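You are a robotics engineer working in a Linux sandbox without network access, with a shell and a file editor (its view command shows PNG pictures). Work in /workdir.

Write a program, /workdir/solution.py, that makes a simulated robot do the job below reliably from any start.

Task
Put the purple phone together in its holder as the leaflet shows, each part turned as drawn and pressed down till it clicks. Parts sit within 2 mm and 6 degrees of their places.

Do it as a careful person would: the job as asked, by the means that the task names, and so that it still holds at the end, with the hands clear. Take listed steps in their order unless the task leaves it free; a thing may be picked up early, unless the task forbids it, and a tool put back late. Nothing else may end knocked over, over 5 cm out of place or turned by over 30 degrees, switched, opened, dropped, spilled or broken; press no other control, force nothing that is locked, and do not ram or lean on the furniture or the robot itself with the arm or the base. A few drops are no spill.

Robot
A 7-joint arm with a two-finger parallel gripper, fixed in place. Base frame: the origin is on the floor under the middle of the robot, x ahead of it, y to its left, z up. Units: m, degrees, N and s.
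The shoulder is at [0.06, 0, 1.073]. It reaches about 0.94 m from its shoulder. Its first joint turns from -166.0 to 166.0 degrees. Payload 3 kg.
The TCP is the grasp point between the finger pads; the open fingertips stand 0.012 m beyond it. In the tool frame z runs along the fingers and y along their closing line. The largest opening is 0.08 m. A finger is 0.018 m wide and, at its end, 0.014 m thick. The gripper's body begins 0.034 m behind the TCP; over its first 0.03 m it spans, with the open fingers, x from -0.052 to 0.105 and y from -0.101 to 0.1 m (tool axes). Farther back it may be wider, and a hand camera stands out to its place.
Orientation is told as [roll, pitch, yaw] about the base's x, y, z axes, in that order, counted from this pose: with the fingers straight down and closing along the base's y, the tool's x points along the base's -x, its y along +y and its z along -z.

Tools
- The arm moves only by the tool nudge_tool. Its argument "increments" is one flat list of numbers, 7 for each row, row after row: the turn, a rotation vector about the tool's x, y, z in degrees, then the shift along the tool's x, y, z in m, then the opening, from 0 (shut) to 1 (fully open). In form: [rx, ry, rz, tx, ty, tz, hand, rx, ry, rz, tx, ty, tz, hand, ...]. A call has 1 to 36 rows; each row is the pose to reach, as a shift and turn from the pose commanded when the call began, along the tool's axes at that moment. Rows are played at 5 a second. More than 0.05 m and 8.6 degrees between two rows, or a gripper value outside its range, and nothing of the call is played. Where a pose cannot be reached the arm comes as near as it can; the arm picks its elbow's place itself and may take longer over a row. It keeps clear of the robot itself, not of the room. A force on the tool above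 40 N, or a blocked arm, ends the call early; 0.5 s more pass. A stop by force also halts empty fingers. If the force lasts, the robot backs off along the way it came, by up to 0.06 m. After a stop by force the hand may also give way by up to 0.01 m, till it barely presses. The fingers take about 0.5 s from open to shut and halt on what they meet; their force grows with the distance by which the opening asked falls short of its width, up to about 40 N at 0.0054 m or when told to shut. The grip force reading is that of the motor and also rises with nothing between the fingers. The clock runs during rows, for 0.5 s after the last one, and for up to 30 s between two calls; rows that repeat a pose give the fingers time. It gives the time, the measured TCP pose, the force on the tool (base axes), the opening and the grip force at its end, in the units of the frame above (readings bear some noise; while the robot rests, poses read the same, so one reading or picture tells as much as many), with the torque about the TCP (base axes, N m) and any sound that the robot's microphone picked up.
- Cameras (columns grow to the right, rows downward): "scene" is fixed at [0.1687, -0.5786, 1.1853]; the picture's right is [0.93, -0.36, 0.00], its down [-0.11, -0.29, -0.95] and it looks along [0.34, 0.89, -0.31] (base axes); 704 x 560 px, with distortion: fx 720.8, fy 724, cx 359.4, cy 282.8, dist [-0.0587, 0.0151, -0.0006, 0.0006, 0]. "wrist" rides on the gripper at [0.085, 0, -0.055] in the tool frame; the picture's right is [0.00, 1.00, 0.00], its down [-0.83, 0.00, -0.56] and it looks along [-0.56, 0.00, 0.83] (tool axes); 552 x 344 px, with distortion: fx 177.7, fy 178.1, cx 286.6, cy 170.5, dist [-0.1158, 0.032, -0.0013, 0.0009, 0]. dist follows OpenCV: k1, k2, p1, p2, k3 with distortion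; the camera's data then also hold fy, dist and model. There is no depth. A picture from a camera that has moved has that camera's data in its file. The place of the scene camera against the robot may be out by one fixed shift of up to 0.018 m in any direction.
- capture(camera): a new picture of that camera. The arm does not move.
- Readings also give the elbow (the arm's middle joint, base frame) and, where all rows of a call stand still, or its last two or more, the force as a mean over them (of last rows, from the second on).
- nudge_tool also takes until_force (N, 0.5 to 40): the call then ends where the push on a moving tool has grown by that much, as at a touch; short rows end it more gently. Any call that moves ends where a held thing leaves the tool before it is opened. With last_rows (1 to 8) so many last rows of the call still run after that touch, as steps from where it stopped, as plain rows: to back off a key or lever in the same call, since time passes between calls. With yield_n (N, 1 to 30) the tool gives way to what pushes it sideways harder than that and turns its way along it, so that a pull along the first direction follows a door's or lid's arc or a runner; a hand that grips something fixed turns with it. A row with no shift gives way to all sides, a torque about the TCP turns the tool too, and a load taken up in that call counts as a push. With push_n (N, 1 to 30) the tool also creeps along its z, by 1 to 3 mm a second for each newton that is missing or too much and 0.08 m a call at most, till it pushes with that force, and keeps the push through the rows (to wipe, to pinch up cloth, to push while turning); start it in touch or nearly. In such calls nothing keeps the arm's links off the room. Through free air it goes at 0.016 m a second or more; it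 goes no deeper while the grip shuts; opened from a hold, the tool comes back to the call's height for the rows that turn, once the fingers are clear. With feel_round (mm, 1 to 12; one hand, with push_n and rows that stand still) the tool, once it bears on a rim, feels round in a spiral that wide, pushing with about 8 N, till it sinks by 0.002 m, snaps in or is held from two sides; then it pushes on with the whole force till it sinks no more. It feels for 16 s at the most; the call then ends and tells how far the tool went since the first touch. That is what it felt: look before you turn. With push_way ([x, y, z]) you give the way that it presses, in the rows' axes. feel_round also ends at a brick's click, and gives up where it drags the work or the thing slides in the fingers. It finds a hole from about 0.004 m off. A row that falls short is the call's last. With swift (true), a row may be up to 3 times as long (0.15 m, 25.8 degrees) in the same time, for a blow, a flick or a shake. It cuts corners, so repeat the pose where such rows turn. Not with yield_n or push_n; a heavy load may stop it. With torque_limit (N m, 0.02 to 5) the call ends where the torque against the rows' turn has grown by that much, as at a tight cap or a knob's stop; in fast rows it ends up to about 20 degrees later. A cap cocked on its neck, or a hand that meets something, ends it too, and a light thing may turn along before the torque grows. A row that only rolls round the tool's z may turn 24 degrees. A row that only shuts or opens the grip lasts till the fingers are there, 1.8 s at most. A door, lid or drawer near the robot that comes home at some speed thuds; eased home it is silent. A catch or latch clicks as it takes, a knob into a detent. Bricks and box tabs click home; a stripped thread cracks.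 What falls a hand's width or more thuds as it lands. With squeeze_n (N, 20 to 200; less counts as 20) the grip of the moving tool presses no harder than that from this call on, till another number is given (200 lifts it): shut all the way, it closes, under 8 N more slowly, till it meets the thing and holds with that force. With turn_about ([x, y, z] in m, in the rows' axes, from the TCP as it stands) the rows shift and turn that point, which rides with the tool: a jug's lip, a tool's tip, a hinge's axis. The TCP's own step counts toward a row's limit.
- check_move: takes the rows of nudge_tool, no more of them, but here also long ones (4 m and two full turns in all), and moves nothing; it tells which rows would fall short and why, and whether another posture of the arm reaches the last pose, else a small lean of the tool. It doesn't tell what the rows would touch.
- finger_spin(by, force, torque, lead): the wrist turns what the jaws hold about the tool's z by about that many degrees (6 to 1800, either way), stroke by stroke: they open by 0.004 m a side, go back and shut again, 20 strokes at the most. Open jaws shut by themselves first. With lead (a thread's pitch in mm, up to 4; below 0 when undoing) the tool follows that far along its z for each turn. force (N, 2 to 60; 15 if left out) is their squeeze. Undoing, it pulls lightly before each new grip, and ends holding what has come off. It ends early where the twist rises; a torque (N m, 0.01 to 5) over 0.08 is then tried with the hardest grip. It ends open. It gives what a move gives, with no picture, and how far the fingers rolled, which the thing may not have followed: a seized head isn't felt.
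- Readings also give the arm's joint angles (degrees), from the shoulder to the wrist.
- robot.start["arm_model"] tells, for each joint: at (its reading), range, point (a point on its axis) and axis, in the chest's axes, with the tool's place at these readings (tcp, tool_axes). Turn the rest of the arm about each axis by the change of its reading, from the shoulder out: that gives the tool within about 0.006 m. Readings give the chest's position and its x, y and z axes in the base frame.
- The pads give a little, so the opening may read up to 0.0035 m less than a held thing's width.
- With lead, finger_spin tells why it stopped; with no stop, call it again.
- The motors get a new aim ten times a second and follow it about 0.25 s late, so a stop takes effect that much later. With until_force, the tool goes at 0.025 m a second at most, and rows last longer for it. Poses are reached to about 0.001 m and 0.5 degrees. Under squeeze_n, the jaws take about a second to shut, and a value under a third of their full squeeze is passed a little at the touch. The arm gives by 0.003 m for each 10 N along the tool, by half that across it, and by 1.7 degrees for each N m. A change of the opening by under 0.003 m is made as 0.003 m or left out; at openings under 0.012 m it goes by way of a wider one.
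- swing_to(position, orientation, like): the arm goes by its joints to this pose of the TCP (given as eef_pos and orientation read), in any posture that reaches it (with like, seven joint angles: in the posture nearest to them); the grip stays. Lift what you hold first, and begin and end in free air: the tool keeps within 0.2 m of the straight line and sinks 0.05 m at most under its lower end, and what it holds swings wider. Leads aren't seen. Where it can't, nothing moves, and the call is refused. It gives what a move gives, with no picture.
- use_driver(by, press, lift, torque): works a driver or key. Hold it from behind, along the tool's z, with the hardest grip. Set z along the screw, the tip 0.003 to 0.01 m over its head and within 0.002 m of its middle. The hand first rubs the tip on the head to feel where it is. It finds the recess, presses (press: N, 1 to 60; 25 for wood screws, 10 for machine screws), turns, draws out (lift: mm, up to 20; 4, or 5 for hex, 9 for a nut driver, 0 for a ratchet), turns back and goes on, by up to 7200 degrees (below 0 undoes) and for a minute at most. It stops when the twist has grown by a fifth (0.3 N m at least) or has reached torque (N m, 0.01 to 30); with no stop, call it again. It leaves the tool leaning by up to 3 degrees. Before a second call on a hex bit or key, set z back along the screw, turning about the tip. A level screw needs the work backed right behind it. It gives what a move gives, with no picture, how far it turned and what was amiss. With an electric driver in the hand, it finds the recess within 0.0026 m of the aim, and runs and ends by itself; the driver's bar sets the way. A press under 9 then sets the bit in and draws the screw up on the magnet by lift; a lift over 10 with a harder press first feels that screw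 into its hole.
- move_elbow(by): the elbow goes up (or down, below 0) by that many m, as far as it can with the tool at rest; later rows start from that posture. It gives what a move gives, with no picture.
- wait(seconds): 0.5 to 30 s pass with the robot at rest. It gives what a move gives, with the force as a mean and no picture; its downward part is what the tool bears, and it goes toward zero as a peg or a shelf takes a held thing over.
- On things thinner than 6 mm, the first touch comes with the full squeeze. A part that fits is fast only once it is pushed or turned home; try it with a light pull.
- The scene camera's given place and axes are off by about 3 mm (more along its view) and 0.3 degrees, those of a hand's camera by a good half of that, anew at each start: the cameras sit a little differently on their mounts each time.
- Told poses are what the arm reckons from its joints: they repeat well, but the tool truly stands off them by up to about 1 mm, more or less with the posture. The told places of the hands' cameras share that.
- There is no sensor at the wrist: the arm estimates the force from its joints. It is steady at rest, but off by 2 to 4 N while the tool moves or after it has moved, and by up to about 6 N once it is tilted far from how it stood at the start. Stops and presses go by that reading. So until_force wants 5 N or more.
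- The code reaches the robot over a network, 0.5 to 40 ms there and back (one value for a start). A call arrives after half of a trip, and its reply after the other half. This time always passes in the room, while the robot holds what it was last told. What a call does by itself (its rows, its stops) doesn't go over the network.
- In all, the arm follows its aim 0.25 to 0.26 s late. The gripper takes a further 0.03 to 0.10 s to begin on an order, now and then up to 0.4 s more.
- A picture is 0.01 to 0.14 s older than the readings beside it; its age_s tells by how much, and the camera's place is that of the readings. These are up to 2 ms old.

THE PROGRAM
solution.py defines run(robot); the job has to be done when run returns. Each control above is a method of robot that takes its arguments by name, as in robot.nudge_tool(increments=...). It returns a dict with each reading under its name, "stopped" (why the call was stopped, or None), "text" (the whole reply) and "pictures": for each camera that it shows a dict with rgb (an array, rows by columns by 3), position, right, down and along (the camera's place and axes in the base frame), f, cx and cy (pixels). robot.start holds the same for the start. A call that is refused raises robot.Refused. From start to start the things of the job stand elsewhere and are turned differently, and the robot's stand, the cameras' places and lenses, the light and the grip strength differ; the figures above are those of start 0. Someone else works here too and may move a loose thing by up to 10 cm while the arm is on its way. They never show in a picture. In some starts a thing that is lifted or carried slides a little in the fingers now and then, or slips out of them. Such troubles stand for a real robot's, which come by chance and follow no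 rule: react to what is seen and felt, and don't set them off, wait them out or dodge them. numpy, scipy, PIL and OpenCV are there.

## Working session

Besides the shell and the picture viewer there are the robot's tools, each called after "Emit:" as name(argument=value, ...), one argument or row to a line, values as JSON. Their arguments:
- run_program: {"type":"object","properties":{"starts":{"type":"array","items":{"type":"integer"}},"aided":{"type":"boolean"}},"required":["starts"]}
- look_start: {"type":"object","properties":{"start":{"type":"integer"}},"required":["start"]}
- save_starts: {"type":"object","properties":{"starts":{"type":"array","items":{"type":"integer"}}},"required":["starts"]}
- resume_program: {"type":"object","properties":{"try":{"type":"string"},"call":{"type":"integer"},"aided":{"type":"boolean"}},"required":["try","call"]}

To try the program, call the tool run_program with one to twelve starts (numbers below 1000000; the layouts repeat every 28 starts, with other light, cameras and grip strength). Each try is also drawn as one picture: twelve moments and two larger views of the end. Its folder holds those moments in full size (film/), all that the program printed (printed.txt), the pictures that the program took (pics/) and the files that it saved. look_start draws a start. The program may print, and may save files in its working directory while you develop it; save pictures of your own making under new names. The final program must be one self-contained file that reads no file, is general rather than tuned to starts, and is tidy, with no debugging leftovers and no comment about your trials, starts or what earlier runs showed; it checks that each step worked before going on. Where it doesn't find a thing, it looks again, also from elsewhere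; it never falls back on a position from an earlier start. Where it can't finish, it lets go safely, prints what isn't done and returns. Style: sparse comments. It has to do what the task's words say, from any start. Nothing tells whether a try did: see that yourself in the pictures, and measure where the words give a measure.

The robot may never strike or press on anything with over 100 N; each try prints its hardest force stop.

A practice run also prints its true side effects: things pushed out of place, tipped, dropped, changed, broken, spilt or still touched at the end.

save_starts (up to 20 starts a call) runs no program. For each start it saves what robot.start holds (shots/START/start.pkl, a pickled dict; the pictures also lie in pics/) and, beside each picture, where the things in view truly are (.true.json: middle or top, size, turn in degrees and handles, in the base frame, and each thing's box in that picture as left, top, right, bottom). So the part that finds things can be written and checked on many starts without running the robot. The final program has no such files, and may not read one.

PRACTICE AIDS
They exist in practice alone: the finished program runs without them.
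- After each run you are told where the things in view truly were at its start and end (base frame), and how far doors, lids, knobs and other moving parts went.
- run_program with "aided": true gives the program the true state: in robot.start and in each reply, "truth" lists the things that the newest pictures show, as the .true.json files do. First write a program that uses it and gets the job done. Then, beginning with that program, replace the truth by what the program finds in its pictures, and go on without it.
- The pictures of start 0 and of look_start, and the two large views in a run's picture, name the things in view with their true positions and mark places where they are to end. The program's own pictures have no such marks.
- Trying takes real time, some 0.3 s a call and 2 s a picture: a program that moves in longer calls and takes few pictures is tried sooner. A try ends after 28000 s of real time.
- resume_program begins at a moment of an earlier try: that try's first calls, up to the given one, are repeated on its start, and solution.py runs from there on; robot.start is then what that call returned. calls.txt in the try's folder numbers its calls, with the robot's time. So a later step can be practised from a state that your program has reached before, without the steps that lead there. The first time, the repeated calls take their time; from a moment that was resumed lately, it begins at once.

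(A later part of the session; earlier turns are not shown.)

View /workdir/tmp/a.png

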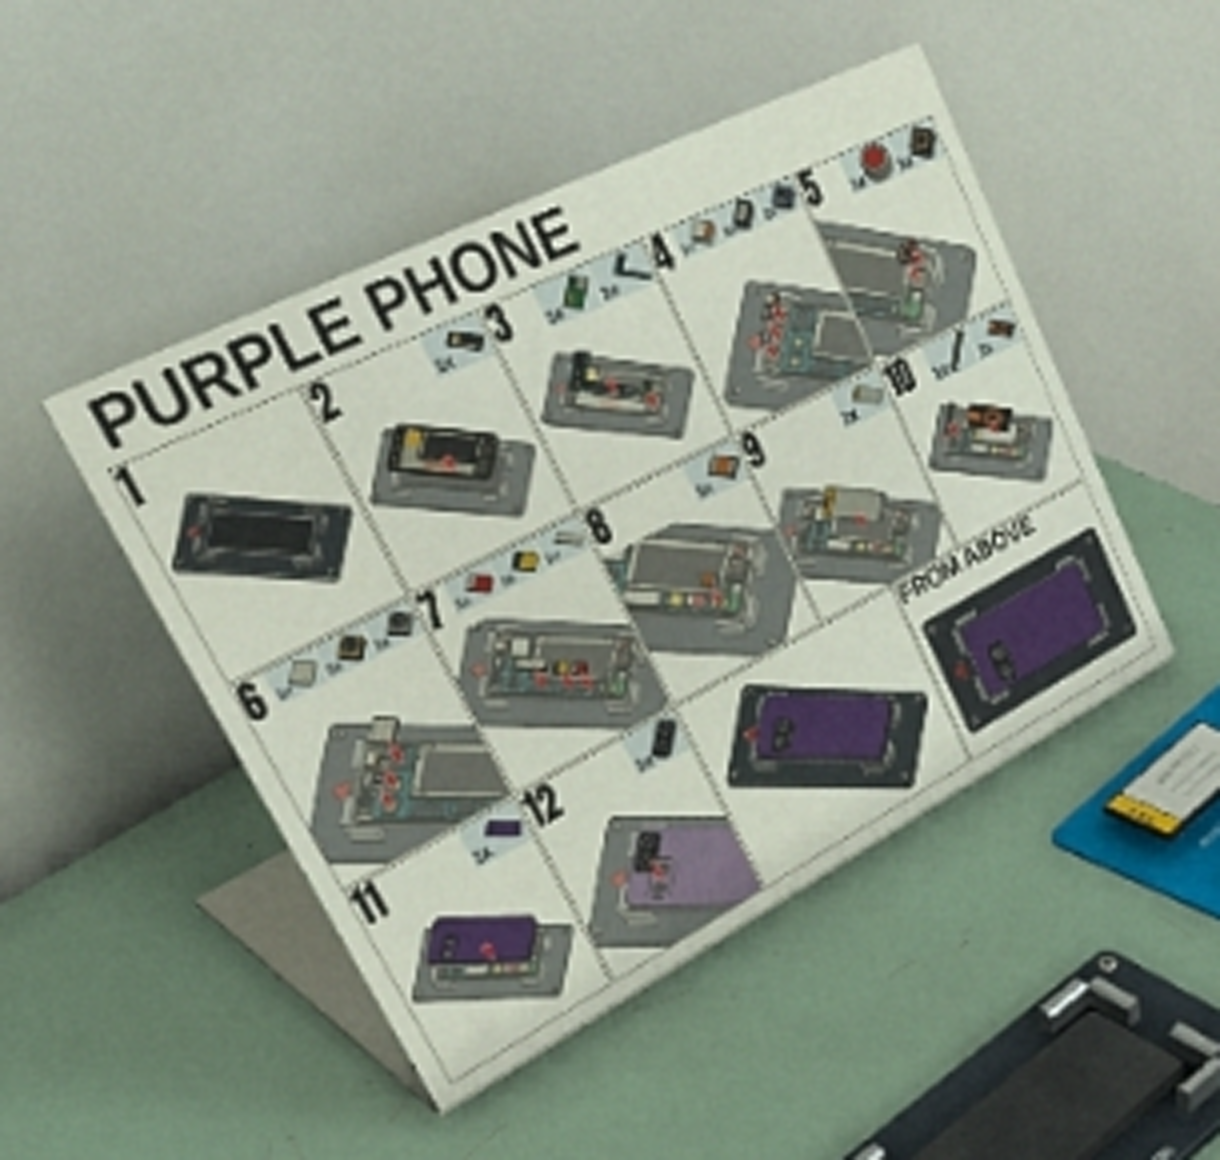

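```bash
cd /workdir; cat > lib0.py <<'EOF'
import numpy as np, cv2
from scipy.spatial.transform import Rotation as Rot
R0=np.diag([-1.,1,-1])
def rot_of(o): return Rot.from_euler('xyz',o,degrees=True).as_matrix()@R0
def ori_of(R): return Rot.from_matrix(R@R0).as_euler('xyz',degrees=True)
class Cam:
    def __init__(s,p):
        s.p=np.array(p['position'],float)
        M=np.array([p['right'],p['down'],p['along']],float)
        u,_,vt=np.linalg.svd(M); s.R=u@vt
        s.K=np.array([[p['f'],0,p['cx']],[0,p.get('fy',p['f']),p['cy']],[0,0,1.]])
        s.d=np.array(p.get('dist',[0]*5),float)
        s.rgb=p.get('rgb')
    def proj(s,P):
        P=np.asarray(P,float); Q=(P-s.p)@s.R.T
        x=Q[...,0]/Q[...,2]; y=Q[...,1]/Q[...,2]; r2=x*x+y*y
        k1,k2,p1,p2,k3=s.d; g=1+k1*r2+k2*r2**2+k3*r2**3
        xd=x*g+2*p1*x*y+p2*(r2+2*x*x); yd=y*g+p1*(r2+2*y*y)+2*p2*x*y
        uv=np.stack([s.K[0,0]*xd+s.K[0,2],s.K[1,1]*yd+s.K[1,2]],-1)
        uv[Q[...,2]<=1e-3]=-1e4
        return uv
    def ray(s,uv):
        uv=np.asarray(uv,float).reshape(-1,1,2)
        n=cv2.undistortPointsIter(uv,s.K,s.d,None,None,(3,50,1e-9)).reshape(-1,2)
        return np.c_[n,np.ones(len(n))]@s.R
    def on_z(s,uv,z):
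        r=s.ray(uv); return s.p+r*((z-s.p[2])/r[:,2])[:,None]
EOF
python3 -c "
from lib0 import *
import json
from scipy.optimize import least_squares
c=Cam(json.load(open('shots/1/pics/000_scene.json')))
px=np.array([[440,1110],[1172,652],[918,43],[43,401]])/4+[35,30]
print(c.on_z(px[:2],0.75))
def pts(v):
    x,y,yaw,W,H,t=v
    u=np.array([np.cos(yaw),np.sin(yaw),0]); b=np.array([-np.sin(yaw),np.cos(yaw),0]); up=b*np.cos(t)+np.array([0,0,np.sin(t)])
    o=np.array([x,y,0.752]); return np.array([o,o+W*u,o+W*u+H*up,o+H*up])
r=least_squares(lambda v:(c.proj(pts(v))-px).ravel(),[0.8,0.5,-1.57,0.4,0.3,1.0])
print(r.x,np.degrees(r.x[[2,5]]),r.fun,pts(r.x))
"
```

```text
[[0.82891143 0.4446386  0.75      ]
 [0.79486184 0.02508487 0.75      ]]
[ 0.82725261  0.44534385 -1.65354182  0.41921248  0.30082394  1.0563956 ] [-94.7409678   60.52700934] [ 0.00520425 -0.16202422  0.03901576  0.1639205  -0.02115768 -0.18567145
 -0.01537032  0.17267899] [[0.82725261 0.44534385 0.752     ]
 [0.79260424 0.02756568 0.752     ]
 [0.94010718 0.01533254 1.01389363]
 [0.97475556 0.43311071 1.01389363]]
```

```bash
cd /workdir; cat >> lib0.py <<'EOF'
def down(yaw,pitch=0.0):
    return Rot.from_euler('yz',[pitch,yaw],degrees=True).as_matrix()@R0
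CAMP=np.array([0.085,0,-0.055])
class Arm:
    def __init__(s,robot):
        s.r=robot; s.take(robot.start); s.hand=min(1.0,robot.start['gripper_width']/0.08)
    def take(s,o):
        s.o=o; s.p=np.array(o['eef_pos'],float); s.R=rot_of(o['orientation']); return o
    def go(s,p=None,R=None,hand=None,step=0.04,turn=7.5,hold=0,**kw):
        p=s.p if p is None else np.asarray(p,float); R=s.R if R is None else R
        if hand is not None: s.hand=hand
        while True:
            d=s.R.T@(p-s.p); w=Rot.from_matrix(s.R.T@R).as_rotvec(degrees=True)
            n=max(1,int(np.ceil(max(np.linalg.norm(d)/step,np.linalg.norm(w)/turn))))
            m=min(n,36-hold)
            rows=[[*(w*k/n),*(d*k/n),s.hand] for k in range(1,m+1)]
            if m==n: rows+=[rows[-1]]*hold
            o=s.take(s.r.nudge_tool(increments=[float(x) for r in rows for x in r],**kw))
            if m==n or o['stopped']: return o
    def err(s,p,R):
        return np.round((s.p-p)*1000,2),np.round(Rot.from_matrix(s.R@R.T).as_rotvec(degrees=True),2)
EOF
cat > ex1.py <<'EOF'
import pickle
def run(robot):
    a=Arm(robot); pics=[]
    print(robot.start.keys()); print(robot.start.get('truth'))
    def shot(p,R,tag):
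        o=a.go(p,R); print(tag,o['stopped'],a.err(p,R),o['joint angles'],o['force'],list(o.get('pictures',{})))
        c=robot.capture(camera='wrist'); pics.append((tag,c['pictures']['wrist'],o['eef_pos'],o['orientation']))
        if len(pics)==1: print(o['text']); print(c['text']); print(c.keys())
        print('   ',[(t['name'],t['centre'],t['size'],t['yaw']) for t in c.get('truth',[]) if t['name'] not in seen]); seen.update(t['name'] for t in c.get('truth',[]))
    seen=set()
    for tag,(x,y) in dict(small=(0.6,0.04),holder=(0.63,0.3),big=(0.57,0.52)).items():
        R=down(0,20); shot(np.array([x,y,0.97])-R@CAMP,R,tag)
    R=down(-5,-26)
    for y in (0.35,0.24,0.13):
        shot(np.array([0.70,y,1.0])-R@CAMP,R,'leaf')
    pickle.dump(pics,open('ex1.pkl','wb'))
EOF
cat lib0.py ex1.py > solution.py
```

```text
(no output)
```

Emit:
run_program(
  starts=[1],
  aided=true,
)

```text
start 1: the program ran to its end; ended at 12 s after 12 calls; force stops 0; side effects: none; picture: runs/003_start1/film.png
truly, at the start (base frame, m): phone chassis middle [0.473, 0.525, 0.755], turned -95.0 degrees; logic board middle [0.567, 0.516, 0.753], turned -95.0 degrees; port board middle [0.652, 0.129, 0.753], turned -86.0 degrees; selfie camera middle [0.656, 0.076, 0.753], turned -86.0 degrees; ear speaker middle [0.66, 0.022, 0.753], turned -86.0 degrees; headphone module middle [0.665, -0.032, 0.753], turned -86.0 degrees; speaker block middle [0.602, 0.126, 0.754], turned -86.0 degrees; coin motor middle [0.606, 0.072, 0.753], turned -86.0 degrees; wide camera middle [0.611, 0.018, 0.753], turned -86.0 degrees; zoom camera middle [0.615, -0.036, 0.753], turned -86.0 degrees; square shield middle [0.55, 0.121, 0.752], turned -86.0 degrees; long shield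 middle [0.555, 0.068, 0.752], turned -86.0 degrees; micro sim middle [0.559, 0.014, 0.751], turned -86.0 degrees; memory card middle [0.563, -0.04, 0.751], turned -86.0 degrees; link board middle [0.499, 0.117, 0.752], turned -86.0 degrees; pouch battery middle [0.716, 0.107, 0.753], turned -86.0 degrees
truly, at the end (base frame, m): phone chassis middle [0.473, 0.525, 0.755], turned -95.0 degrees; logic board middle [0.567, 0.516, 0.753], turned -95.0 degrees; port board middle [0.652, 0.129, 0.753], turned -86.0 degrees; selfie camera middle [0.656, 0.076, 0.753], turned -86.0 degrees; ear speaker middle [0.66, 0.022, 0.753], turned -86.0 degrees; headphone module middle [0.665, -0.032, 0.753], turned -86.0 degrees; speaker block middle [0.602, 0.126, 0.754], turned -86.0 degrees; coin motor middle [0.606, 0.072, 0.753], turned -86.0 degrees; wide camera middle [0.611, 0.018, 0.753], turned -86.0 degrees; zoom camera middle [0.615, -0.036, 0.753], turned -86.0 degrees; square shield middle [0.55, 0.121, 0.752], turned -86.0 degrees; long shield middle [0.555, 0.068, 0.752], turned -86.0 degrees; micro sim middle [0.559, 0.014, 0.751], turned -86.0 degrees; memory card middle [0.563, -0.04, 0.751], turned -86.0 degrees; link board middle [0.499, 0.117, 0.752], turned -86.0 degrees; pouch battery middle [0.716, 0.107, 0.753], turned -86.0 degrees
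 'tilt': 0, 'foot_top_z': [0.751, 0.755]}]
small None (array([0.24, 0.4 , 0.25]), array([-0.09, -0.1 , -0.17])) [-3.8, 33.2, 8.5, 96.3, -3.5, 70.7, 6.1] [-0.7, 0.5, -0.7] []
clock: 2.1
eef_pos: [0.6613, 0.0404, 0.8895]
orientation: [-0.1, 19.9, -0.2]
force: [-0.7, 0.5, -0.7]
ft_torque: [0.07, -0.25, -0.02]
gripper_width: 0.08
grip_force: 0.0
joint angles: [-3.8, 33.2, 8.5, 96.3, -3.5, 70.7, 6.1]
elbow: [0.3018, -0.004, 1.293]
joints allow a turn about the tool's z of: [120.0, -240.0]
chest position: [-0.0001, -0.0, 1.0732]
chest axes: [[1.0, 0.0, 0.0001], [0.0, 1.0, 0.0], [-0.0001, 0.0, 1.0]]
taken
dict_keys(['stopped', 'text', 'taken', 'truth', 'pictures'])
    [('phone chassis', [0.473, 0.525, 0.755], [0.14, 0.066, 0.008], -95.0), ('logic board', [0.567, 0.516, 0.753], [0.1, 0.058, 0.004], -95.0), ('port board', [0.652, 0.129, 0.753], [0.015, 0.026, 0.005], -86.0), ('selfie camera', [0.656, 0.076, 0.753], [0.009, 0.009, 0.004], -86.0), ('ear speaker', [0.66, 0.022, 0.753], [0.008, 0.014, 0.004], -86.0), ('headphone module', [0.665, -0.032, 0.753], [0.01, 0.009, 0.004], -86.0), ('speaker block', [0.602, 0.126, 0.754], [0.015, 0.016, 0.005], -86.0), ('coin motor', [0.606, 0.072, 0.753], [0.009, 0.009, 0.004], -86.0), ('wide camera', [0.611, 0.018, 0.753], [0.012, 0.012, 0.004], -86.0), ('zoom camera', [0.615, -0.036, 0.753], [0.01, 0.01, 0.004], -86.0), ('square shield', [0.55, 0.121, 0.752], [0.017, 0.019, 0.002], -86.0), ('long shield', [0.555, 0.068, 0.752], [0.03, 0.012, 0.002], -86.0), ('micro sim', [0.559, 0.014, 0.751], [0.015, 0.012, 0.001], -86.0), ('memory card', [0.563, -0.04, 0.751], [0.015, 0.011, 0.001], -86.0), ('link board', [0.499, 0.117, 0.752], [0.015, 0.011, 0.002], -86.0), ('pouch battery', [0.716, 0.107, 0.753], [0.076, 0.038, 0.004], -86.0)]
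holder None (array([-0.36, -0.5 , -0.55]), array([0.28, 0.1 , 0.1 ])) [15.0, 52.1, 13.2, 64.8, -1.9, 82.2, 25.2] [0.1, 0.6, -0.4] []
    []
big None (array([ 12.64, -55.9 ,  -0.65]), array([-0. ,  0.2,  0.1])) [31.4, 73.4, 14.0, 26.2, -1.3, 97.3, 37.4] [0.3, -0.1, -0.4] []
    []
leaf None (array([0.07, 0.36, 1.67]), array([-0.08,  0.11,  0.16])) [27.4, 43.4, -1.1, 73.3, -18.6, 42.5, 43.0] [-1.6, 1.0, -0.9] []
    []
leaf None (array([-0.23, -0.94, -1.33]), array([-0.02, -0.2 ,  0.1 ])) [19.2, 34.5, -1.2, 89.4, -17.3, 33.1, 35.9] [0.2, 1.0, -0.1] []
    []
leaf None (array([-1.53,  1.46,  0.77]), array([-0.01, -0.1 , -0.3 ])) [10.1, 29.5, -0.3, 98.0, -13.9, 27.9, 26.1] [0.4, 0.2, -0.9] []
    []
```

```bash
cd /workdir; ls -R runs/003_start1 | head -60; cat runs/003_start1/calls.txt | cut -c1-250; python3 -c "
import cv2,numpy as np,glob
fs=sorted(glob.glob('runs/003_start1/pics/*wrist.png'))[-6:]
s=[cv2.resize(cv2.imread(f),None,fx=1.8,fy=1.8,interpolation=cv2.INTER_CUBIC) for f in fs]
cv2.imwrite('tmp/a.png',np.vstack([np.hstack(s[k:k+2]) for k in range(0,6,2)]))
"
```

```text
runs/003_start1:
calls.txt
ex1.pkl
film
film.png
pics
printed.txt
solution.py

runs/003_start1/film:
00_0s.png
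01_0s.png
02_7s.png
03_7s.png
04_7s.png
05_7s.png
06_12s.png
07_12s.png
08_12s.png
09_12s.png
10_12s.png
11_12s.png

runs/003_start1/pics:
000_scene.json
000_scene.png
000_wrist.json
000_wrist.png
002_wrist.json
002_wrist.png
004_wrist.json
004_wrist.png
007_wrist.json
007_wrist.png
009_wrist.json
009_wrist.png
011_wrist.json
011_wrist.png
014_wrist.json
014_wrist.png
1 2.1 s nudge_tool
2 2.1 s capture
3 4.9 s nudge_tool
4 4.9 s capture
5 6.5 s nudge_tool
6 6.5 s capture
7 8.7 s nudge_tool
8 8.7 s capture
9 9.8 s nudge_tool
10 9.8 s capture
11 11.7 s nudge_tool
12 11.8 s capture
```

View /workdir/tmp/a.png

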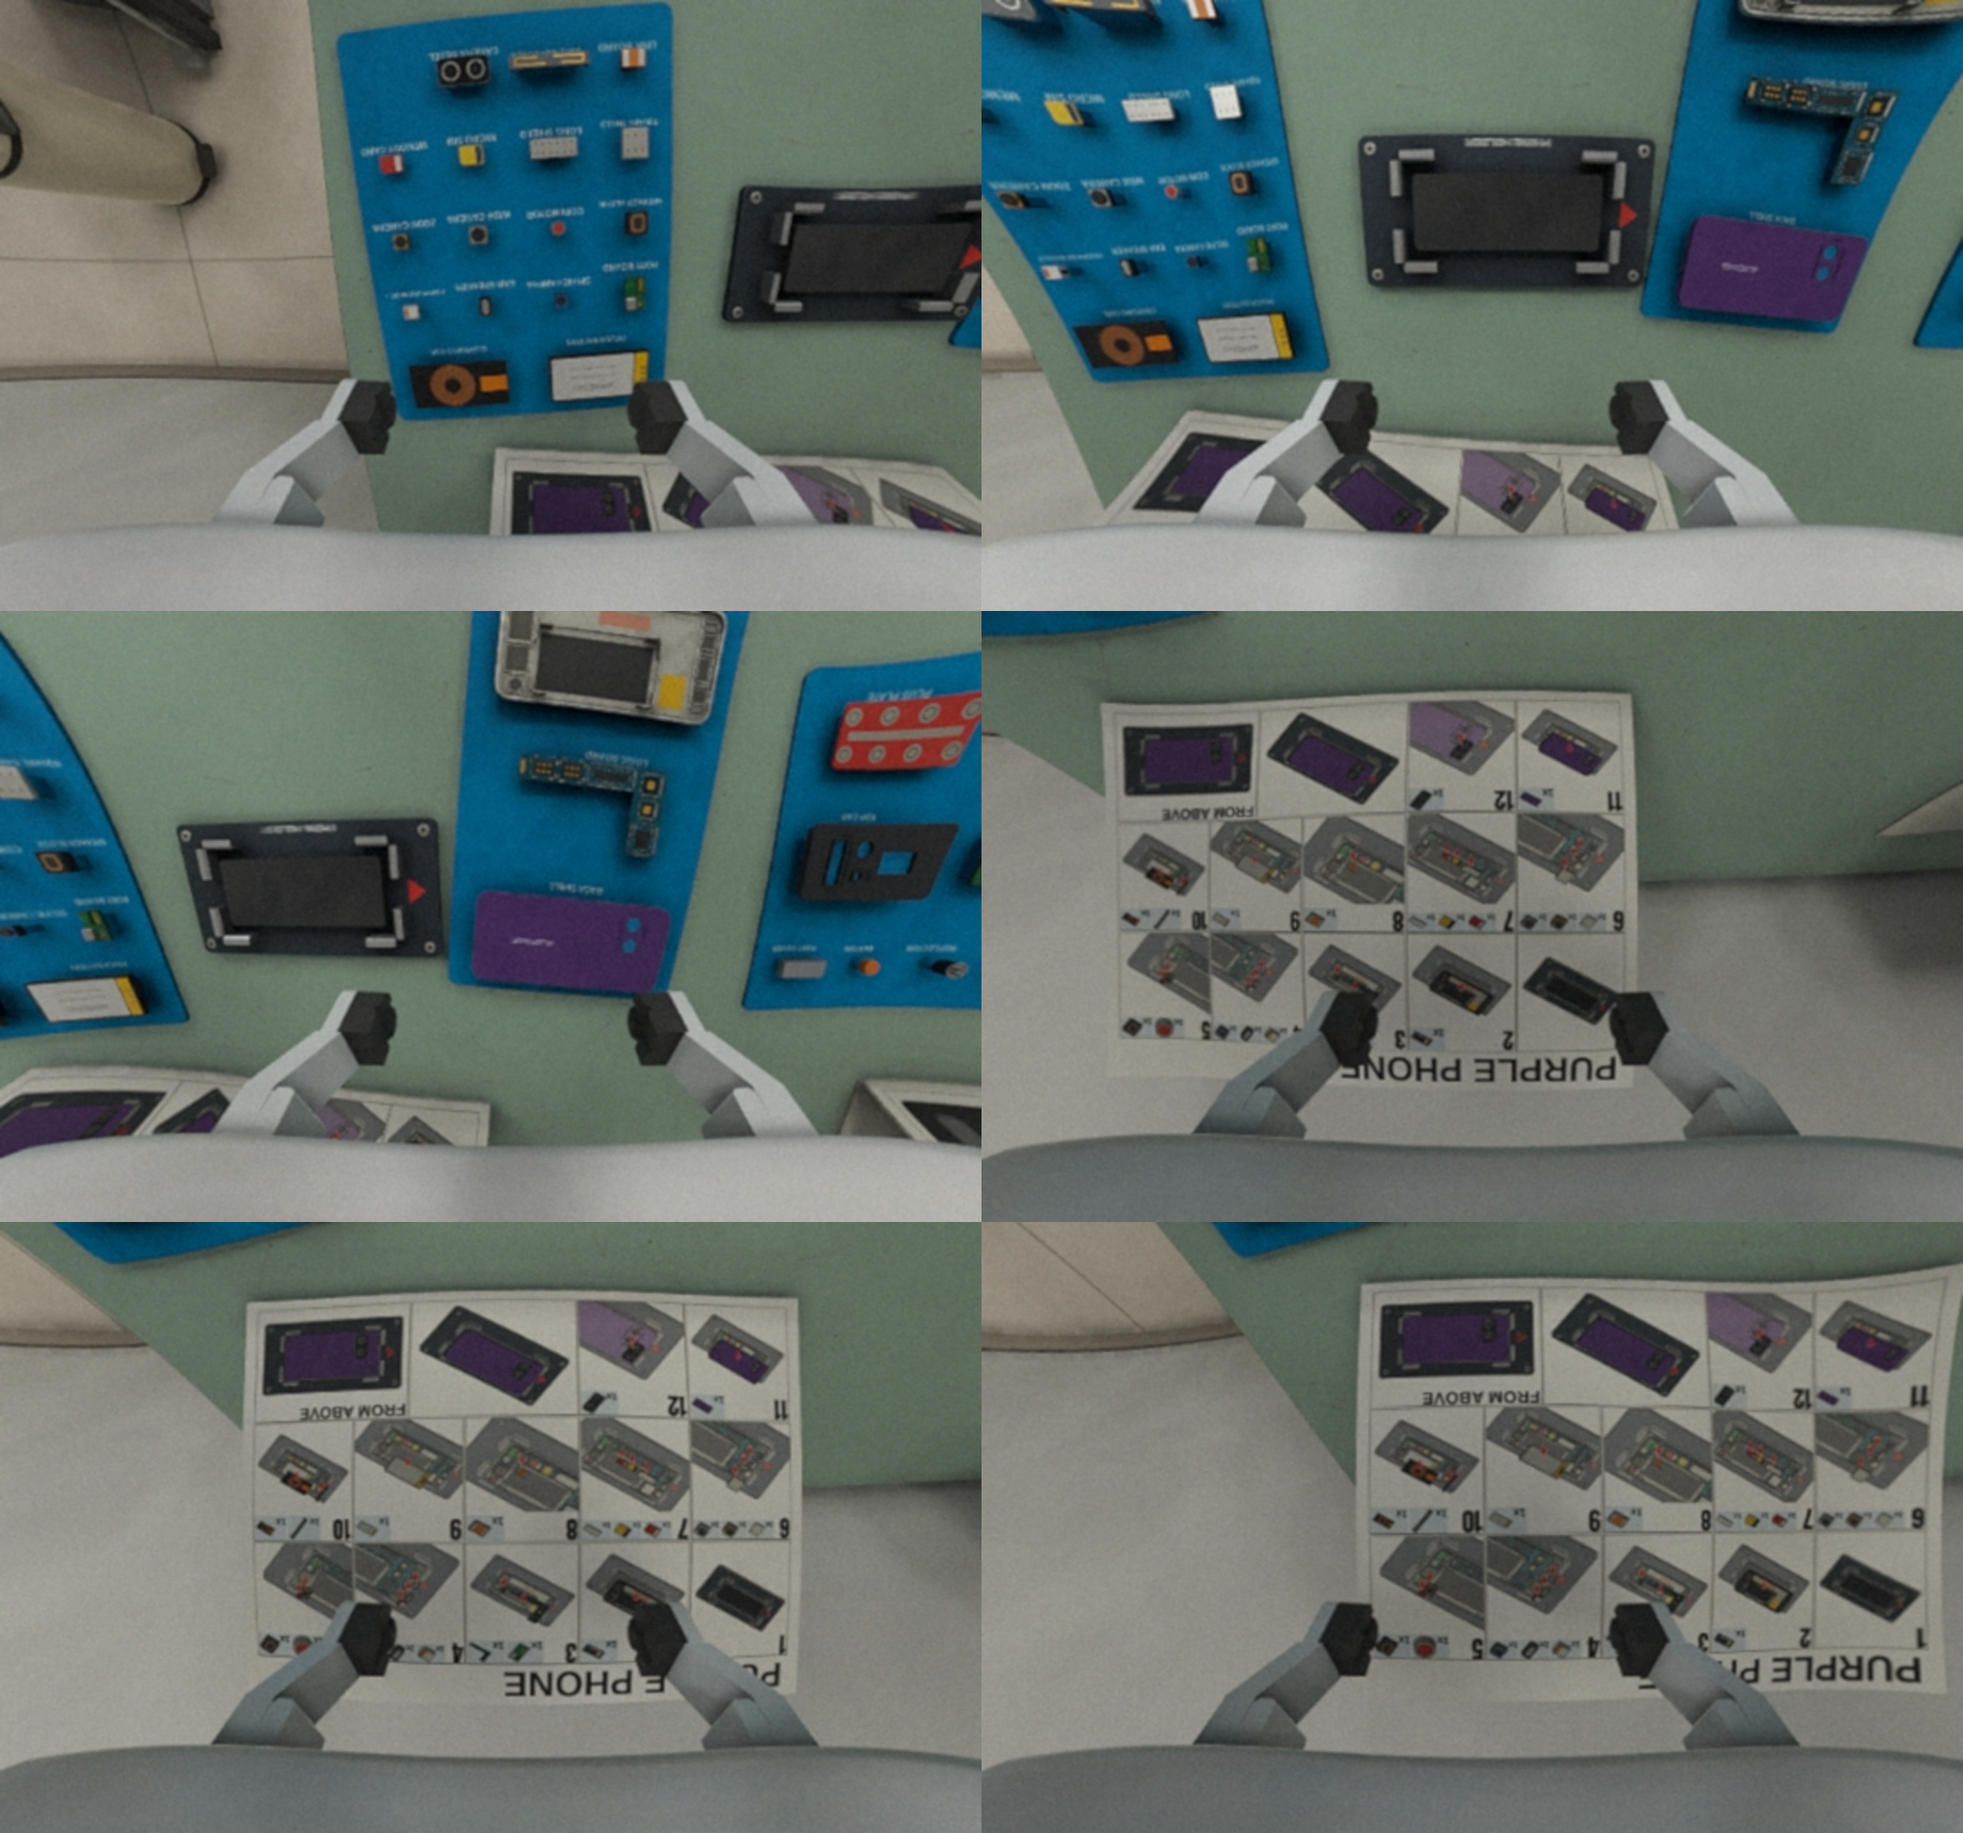

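View /workdir/runs/003_start1/film.png

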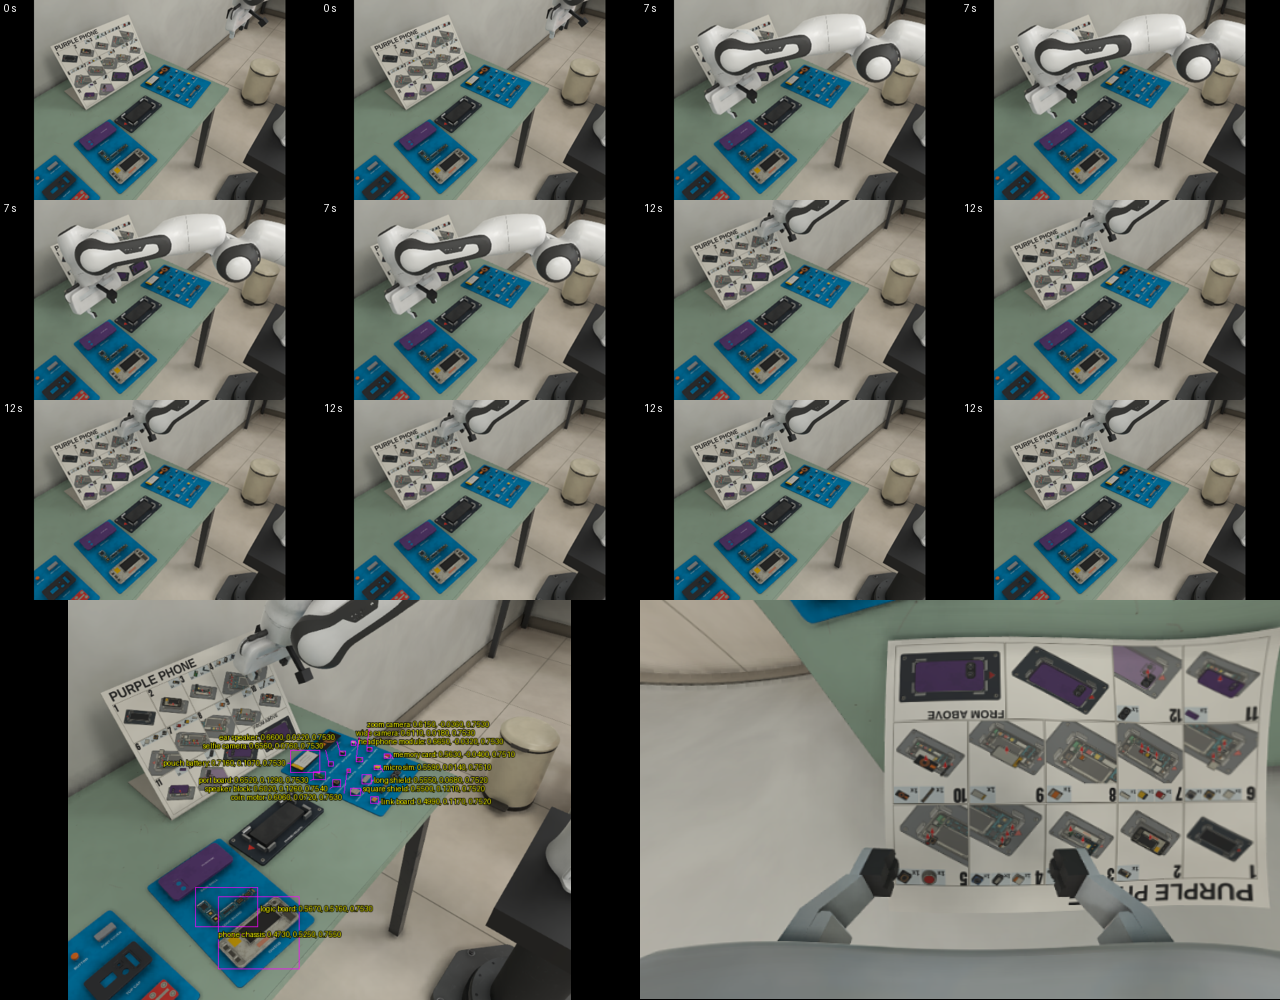

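```bash
cd /workdir; python3 -c "
from lib0 import *
import pickle
from scipy.optimize import least_squares
P=pickle.load(open('runs/003_start1/ex1.pkl','rb'))
cs=[Cam(p[1]) for p in P[3:]]
obs=[(0,0,(1653-994,702-619)),(0,1,(1114-994,712-619)),(0,2,(1121-994,1088-619)),(0,3,(1655-994,1102-619)),(1,0,(808,1316-1238)),(1,1,(250,1319-1238)),(1,3,(806,1715-1238)),(2,1,(1379-994,1300-1238)),(2,3,(1971-994,1714-1238))]
def pts(v):
    x,y,yaw,W,H,t,z=v
    u=np.array([np.cos(yaw),np.sin(yaw),0]); b=np.array([-np.sin(yaw),np.cos(yaw),0]); up=b*np.cos(t)+np.array([0,0,np.sin(t)])
    o=np.array([x,y,z]); return np.array([o,o+W*u,o+W*u+H*up,o+H*up])
r=least_squares(lambda v:np.concatenate([cs[c].proj(pts(v))[k]-(np.array(q)+.5)/1.8+.5 for c,k,q in obs]),[0.8,0.5,-1.57,0.4,0.3,1.0,0.75])
print(r.x,np.degrees(r.x[[2,5]]),r.fun.round(1),pts(r.x))
"
```

```text
[ 0.82048647  0.44769542 -1.65071531  0.42091702  0.30004367  1.04355485
  0.74128789] [-94.57902054  59.79128858] [-0.2  0.8 -0.  -0.1  0.2  1.6 -0.1 -0.9  0.  -0.5  0.2 -0.   0.3 -0.7
 -0.2 -0.1 -0.   0. ] [[0.82048647 0.44769542 0.74128789]
 [0.78688301 0.02812189 0.74128789]
 [0.93736853 0.01606957 1.00058512]
 [0.97097199 0.4356431  1.00058512]]
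```

```bash
cd /workdir; cat > ex2.py <<'EOF'
import pickle
def run(robot):
    a=Arm(robot); pics=[]
    def shot(p,R,tag):
        o=a.go(p,R,hold=1,until_force=None) if False else a.go(p,R,hold=1)
        print(tag,o['stopped'],a.err(p,R),o['joint angles'],o['force'])
        c=robot.capture(camera='wrist'); pics.append((tag,c['pictures']['wrist'],o['eef_pos'],o['orientation']))
    yaw=np.radians(-94.58); t=np.radians(59.9)
    o=np.array([0.8205,0.4477,0.7413]); u=np.array([np.cos(yaw),np.sin(yaw),0]); b=np.array([-np.sin(yaw),np.cos(yaw),0]); up=b*np.cos(t)+np.array([0,0,np.sin(t)]); n=np.cross(u,up)
    R=down(-4.58,-60+8)
    R=down(-4.58,-60-8)
    print(R@CAMP@n)
    a.go(o+0.37*u+0.2*up+0.15*n-R@CAMP,R)
    for j,v in enumerate(np.arange(0.225,0.01,-0.04)):
        us=[0.37,0.29,0.21,0.13,0.05]
        for x in (us if j%2==0 else us[::-1]):
            shot(o+x*u+v*up+0.066*n-R@CAMP,R,'leaf')
    pickle.dump(pics,open('ex2.pkl','wb'))
EOF
cat lib0.py ex2.py > solution.py; python3 -c "
from lib0 import *
yaw=np.radians(-94.58); t=np.radians(59.9)
u=np.array([np.cos(yaw),np.sin(yaw),0]); b=np.array([-np.sin(yaw),np.cos(yaw),0]); up=b*np.cos(t)+np.array([0,0,np.sin(t)]); n=np.cross(u,up)
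for p in (-52,-60,-68):
  R=down(-4.58,p); print(p,n,R@CAMP@n, R@np.array([0.009,0,0.012])@n, R@np.array([0.105,0,-0.034])@n)
"
```

```text
-52 [-0.86238883  0.06908319  0.50151074] 0.06616080689126447 -0.01064911264452539 0.04810899908400291
-60 [-0.86238883  0.06908319  0.50151074] 0.05485156331912949 -0.012015689678252539 0.0338166887366325
-68 [-0.86238883  0.06908319  0.50151074] 0.04247469645971611 -0.013148394980036941 0.018866175008916755
```

Emit:
run_program(
  starts=[1],
)

```text
start 1: the program ran to its end; ended at 39 s after 61 calls; force stops 0; side effects: none; picture: runs/004_start1/film.png
truly, at the start (base frame, m): phone chassis middle [0.473, 0.525, 0.755], turned -95.0 degrees; logic board middle [0.567, 0.516, 0.753], turned -95.0 degrees; port board middle [0.652, 0.129, 0.753], turned -86.0 degrees; selfie camera middle [0.656, 0.076, 0.753], turned -86.0 degrees; ear speaker middle [0.66, 0.022, 0.753], turned -86.0 degrees; headphone module middle [0.665, -0.032, 0.753], turned -86.0 degrees; speaker block middle [0.602, 0.126, 0.754], turned -86.0 degrees; coin motor middle [0.606, 0.072, 0.753], turned -86.0 degrees; wide camera middle [0.611, 0.018, 0.753], turned -86.0 degrees; zoom camera middle [0.615, -0.036, 0.753], turned -86.0 degrees; square shield middle [0.55, 0.121, 0.752], turned -86.0 degrees; long shield middle [0.555, 0.068, 0.752], turned -86.0 degrees; micro sim middle [0.559, 0.014, 0.751], turned -86.0 degrees; memory card middle [0.563, -0.04, 0.751], turned -86.0 degrees; link board middle [0.499, 0.117, 0.752], turned -86.0 degrees; pouch battery middle [0.716, 0.107, 0.753], turned -86.0 degrees
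truly, at the end (base frame, m): phone chassis middle [0.473, 0.525, 0.755], turned -95.0 degrees; logic board middle [0.567, 0.516, 0.753], turned -95.0 degrees; port board middle [0.652, 0.129, 0.753], turned -86.0 degrees; speaker block middle [0.602, 0.126, 0.754], turned -86.0 degrees; square shield middle [0.55, 0.121, 0.752], turned -86.0 degrees; long shield middle [0.555, 0.068, 0.752], turned -86.0 degrees; micro sim middle [0.559, 0.014, 0.751], turned -86.0 degrees; memory card middle [0.563, -0.04, 0.751], turned -86.0 degrees; link board middle [0.499, 0.117, 0.752], turned -86.0 degrees; pouch battery middle [0.716, 0.107, 0.753], turned -86.0 degrees; charging coil middle [0.724, 0.0, 0.752], turned -86.0 degrees; antenna cover middle [0.503, 0.064, 0.754], turned 4.0 degrees; back shell middle [0.663, 0.507, 0.754], turned -95.0 degrees; camera bezel middle [0.507, 0.01, 0.752], turned 4.0 degrees; phone leaflet middle [0.902, 0.228, 0.873], turned -94.0 degrees; small parts rest middle [0.612, 0.045, 0.748], turned -86.0 degrees
-0.88,  0.34, -0.45]), array([-0.01, -0.1 , -0.02])) [45.8, 70.5, -61.9, 81.8, -26.1, -19.6, 82.5] [-0.1, -0.3, 1.6]
leaf None (array([ 0.13,  0.39, -0.05]), array([-0.05, -0.1 , -0.01])) [47.5, 70.9, -57.8, 73.7, -24.3, -9.2, 80.8] [0.9, -2.5, 0.8]
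leaf None (array([-0.56, -0.55,  0.05]), array([ 0.03,  0.4 , -0.12])) [45.0, 71.9, -50.2, 60.0, -28.4, 3.7, 81.8] [0.5, -1.0, -0.3]
leaf None (array([-1.25, -9.8 , -0.45]), array([ 0.15, -0.01,  0.25])) [37.1, 86.4, -51.0, 26.0, -9.4, 22.0, 68.6] [0.1, -0.6, 1.0]
leaf None (array([-0.45,  0.4 ,  0.65]), array([-0.16, -0.19,  0.01])) [47.6, 85.2, -58.6, 43.3, -6.1, 14.3, 73.7] [0.8, -0.1, 2.2]
leaf None (array([ 0.44, -0.56, -0.35]), array([ 0.31,  0.07, -0.18])) [53.1, 78.6, -59.6, 67.7, -7.2, -2.0, 73.1] [-0.2, -0.2, 0.8]
leaf None (array([-0.58,  0.29,  0.45]), array([-0.3 ,  0.02,  0.04])) [52.9, 75.2, -60.1, 80.5, -8.3, -13.4, 70.7] [-0.9, -0.2, 0.5]
leaf None (array([ 0.11, -0.27, -0.15]), array([-0.01,  0.3 ,  0.09])) [48.4, 71.9, -58.5, 87.9, -10.5, -22.7, 67.9] [0.4, -0.4, 1.2]
leaf None (array([ 0.9 ,  0.48, -0.35]), array([ 0.33, -0.13,  0.11])) [43.0, 71.8, -60.1, 91.3, -15.3, -31.2, 70.7] [1.0, 0.3, 0.8]
leaf None (array([ 4.9 , -0.22,  7.76]), array([-0.28, -0.18, -0.07])) [40.2, 67.6, -47.9, 95.2, 0.0, -32.9, 47.4] [-0.1, -1.4, 2.6]
leaf None (array([ 0.31, -0.17,  0.46]), array([ 0.18,  0.29, -0.05])) [48.0, 71.1, -49.5, 91.4, 8.9, -25.9, 45.9] [0.8, -0.7, 1.3]
leaf None (array([-0.28,  0.29, -0.44]), array([-0.1 ,  0.11,  0.  ])) [55.1, 77.5, -54.5, 83.6, 17.6, -16.3, 46.4] [-0.4, -2.2, 1.6]
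leaf None (array([0.63, 0.14, 0.16]), array([ 0.06, -0.21, -0.23])) [59.2, 86.1, -62.6, 71.4, 23.7, -4.2, 51.6] [0.8, -1.6, 2.4]
leaf None (array([-0.86, -0.1 ,  0.06]), array([-0.1 ,  0.21,  0.1 ])) [56.5, 93.7, -71.5, 52.0, 23.8, 10.6, 60.7] [0.5, -1.7, 2.3]
leaf None (array([ 0.64, -0.6 ,  0.26]), array([ 0.28, -0.22,  0.12])) [60.1, 95.0, -70.5, 58.1, 18.3, 6.7, 68.1] [-1.0, -1.6, 1.8]
leaf None (array([-0.27,  0.44, -0.04]), array([-0.42, -0.17, -0.34])) [62.6, 88.9, -64.1, 76.0, 17.9, -6.6, 61.3] [0.8, -1.0, 1.9]
leaf None (array([0.02, 0.69, 0.06]), array([-0.03,  0.1 ,  0.29])) [58.5, 81.8, -57.5, 87.1, 13.7, -19.1, 56.2] [0.2, -0.8, 0.7]
leaf None (array([-0.1 , -0.57, -0.54]), array([-0.03,  0.1 , -0.01])) [52.2, 77.1, -53.7, 94.3, 8.7, -28.9, 53.9] [-0.7, -0.2, -0.1]
leaf None (array([ 3.79, 40.47, -0.34]), array([-0.04,  0.  , -0.21])) [50.9, 78.5, -57.5, 96.7, 1.3, -32.7, 62.7] [0.1, 0.1, 1.3]
```

```bash
cd /workdir; cat > mos.py <<'EOF'
from lib0 import *
import pickle
P=pickle.load(open('runs/004_start1/ex2.pkl','rb'))
yaw=np.radians(-94.58); t=np.radians(59.9)
o=np.array([0.8205,0.4477,0.7413]); u=np.array([np.cos(yaw),np.sin(yaw),0]); b=np.array([-np.sin(yaw),np.cos(yaw),0]); up=b*np.cos(t)+np.array([0,0,np.sin(t)]); n=np.cross(u,up)
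s=0.0002
def rect(c,off,s=s):
    X,Y=np.meshgrid(np.arange(0,0.42,s),np.arange(0.27,0,-s))
    W=o+X[...,None]*u+Y[...,None]*up+off*n
    uv=c.proj(W).astype(np.float32)
    Q=(W-c.p)@c.R.T; r=np.hypot(Q[...,0],Q[...,1])/Q[...,2]
    ok=(uv[...,0]>2)&(uv[...,0]<549)&(uv[...,1]>2)&(uv[...,1]<208)&(r<1.6)&(Q[...,2]>0)
    im=cv2.remap(c.rgb,uv[...,0],uv[...,1],cv2.INTER_CUBIC)
    J=np.abs(np.gradient(uv[...,0],axis=1)*np.gradient(uv[...,1],axis=0))
    return im,ok,J
cs=[Cam(p[1]) for p in P]
for off in np.arange(-0.004,0.0041,0.001):
    R=[rect(c,off,0.001) for c in cs]
    S=sum(r[0].astype(float).mean(2)*r[1] for r in R); S2=sum(r[0].astype(float).mean(2)**2*r[1] for r in R); N=sum(r[1]*1. for r in R)+1e-9
    v=((S2/N-(S/N)**2)).mean(); print(off,v)
    if off<-0.0039 or v<best[0]: best=(v,off)
out=None
for c in cs:
    im,ok,J=rect(c,best[1]); J=J*ok
    if out is None: out=im.copy(); B=J
    m=J>B; out[m]=im[m]; B=np.maximum(B,J)
out=np.clip(out*1.55,0,255).astype(np.uint8)
cv2.imwrite('tmp/leaf.png',out[...,::-1])
EOF
python3 mos.py
```

```text
-0.004 305.72662733443156
-0.003 258.80677979847604
-0.002 254.82960123547485
-0.001 306.623900987031
0.0 354.56408637285136
0.001 389.1011187870619
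0.002 421.212227594924
0.003 448.1078523064966
0.004 474.0228943177318
```

View /workdir/tmp/leaf.png

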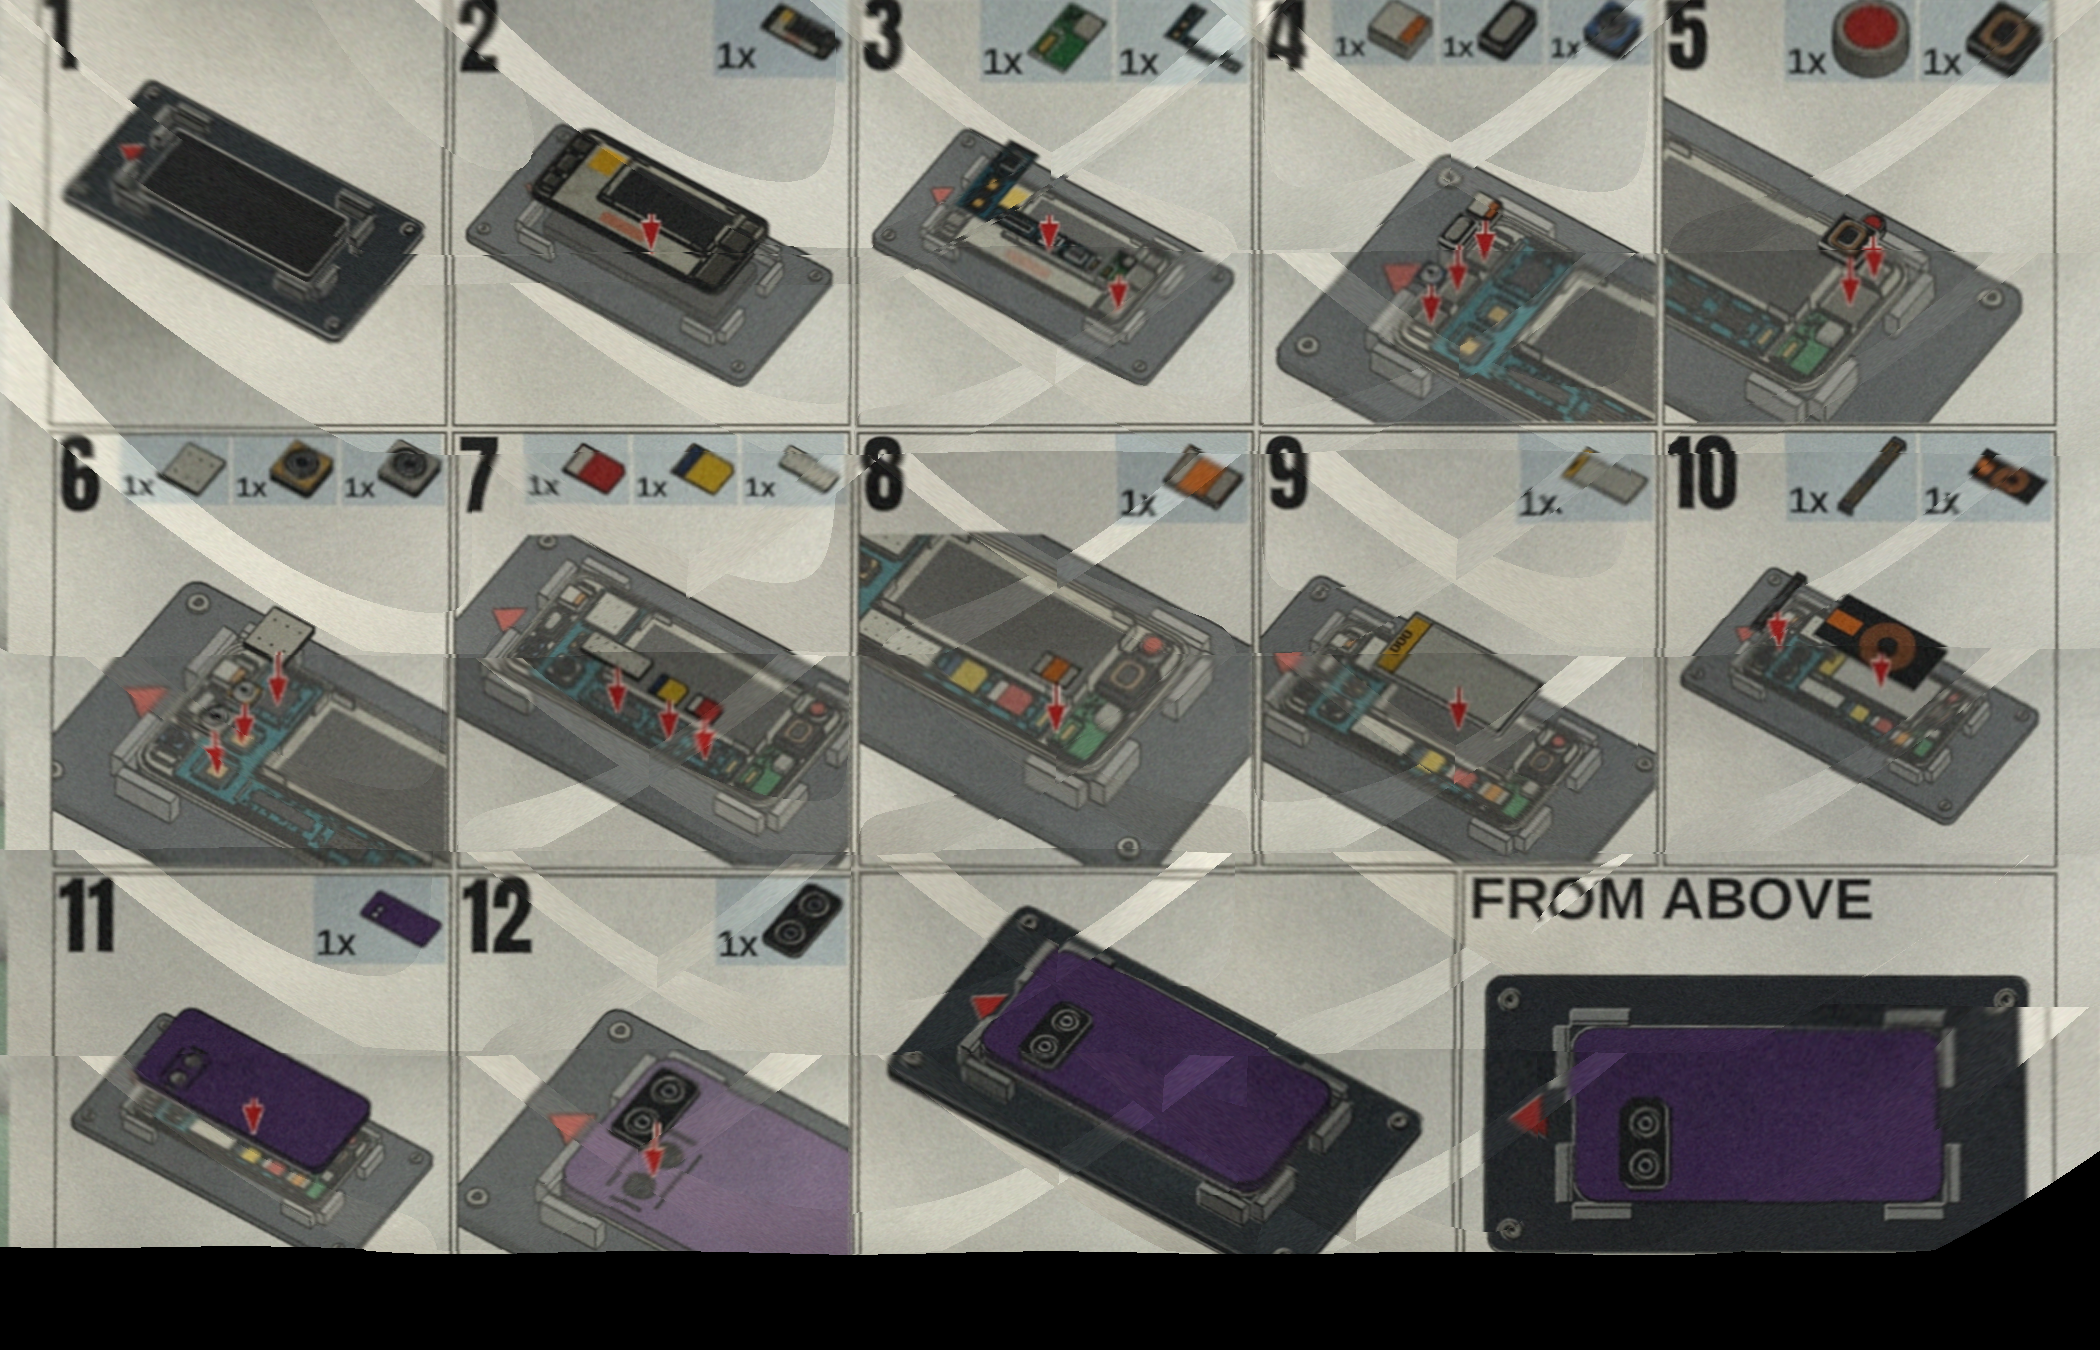

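```bash
cd /workdir; cat > ex3.py <<'EOF'
import pickle
def run(robot):
    a=Arm(robot); pics=[]; seen={}
    def shot(p,R,tag):
        o=a.go(p,R,hold=2)
        print(tag,o['stopped'],a.err(p,R),o['joint angles'])
        c=robot.capture(camera='wrist'); pics.append((tag,c['pictures']['wrist'],o['eef_pos'],o['orientation']))
        for t in c.get('truth',[]): seen[t['name']]=t
    def over(c,yaw,tag,z=0.785,ahead=0.06):
        R=down(yaw); shot(np.array([c[0],c[1],z])-R@np.array([ahead,0,0]),R,tag)
    Rm=Rot.from_euler('z',-86,degrees=True).as_matrix()[:2,:2]; m=np.array([0.612,0.045])
    a.go([0.5,0.0,0.85],down(4))
    for j,y in enumerate((-0.107,-0.055,-0.003,0.047)):
        for x in (0.081,0.027,-0.027,-0.081)[::1 if j%2==0 else -1]:
            over(m+Rm@[x,y],4,'small')
    for x in (0.054,-0.054): over(m+Rm@[x,0.11],4,'small',ahead=0.03)
    a.go(a.p+[0,0,0.04])
    for y in (0.24,0.30,0.36):
        for x in (0.61,0.66): over((x,y),4,'holder',z=0.80,ahead=0.05)
    for x in (0.45,0.49,0.55,0.59):
        for y in (0.475,0.525,0.575): over((x,y),-5,'big',z=0.785,ahead=0.06)
    for y in (0.46,0.51,0.56): over((0.66,y),-5,'big',z=0.785,ahead=0.02)
    for y in (0.45,0.50,0.55):
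        for x in (0.57,0.47): over((x,y),60,'big60',z=0.785,ahead=0.04)
    for t in seen.values(): print({k:v for k,v in t.items() if k!='box'})
    pickle.dump(pics,open('ex3.pkl','wb'))
EOF
cat lib0.py ex3.py > solution.py
```

```text
(no output)
```

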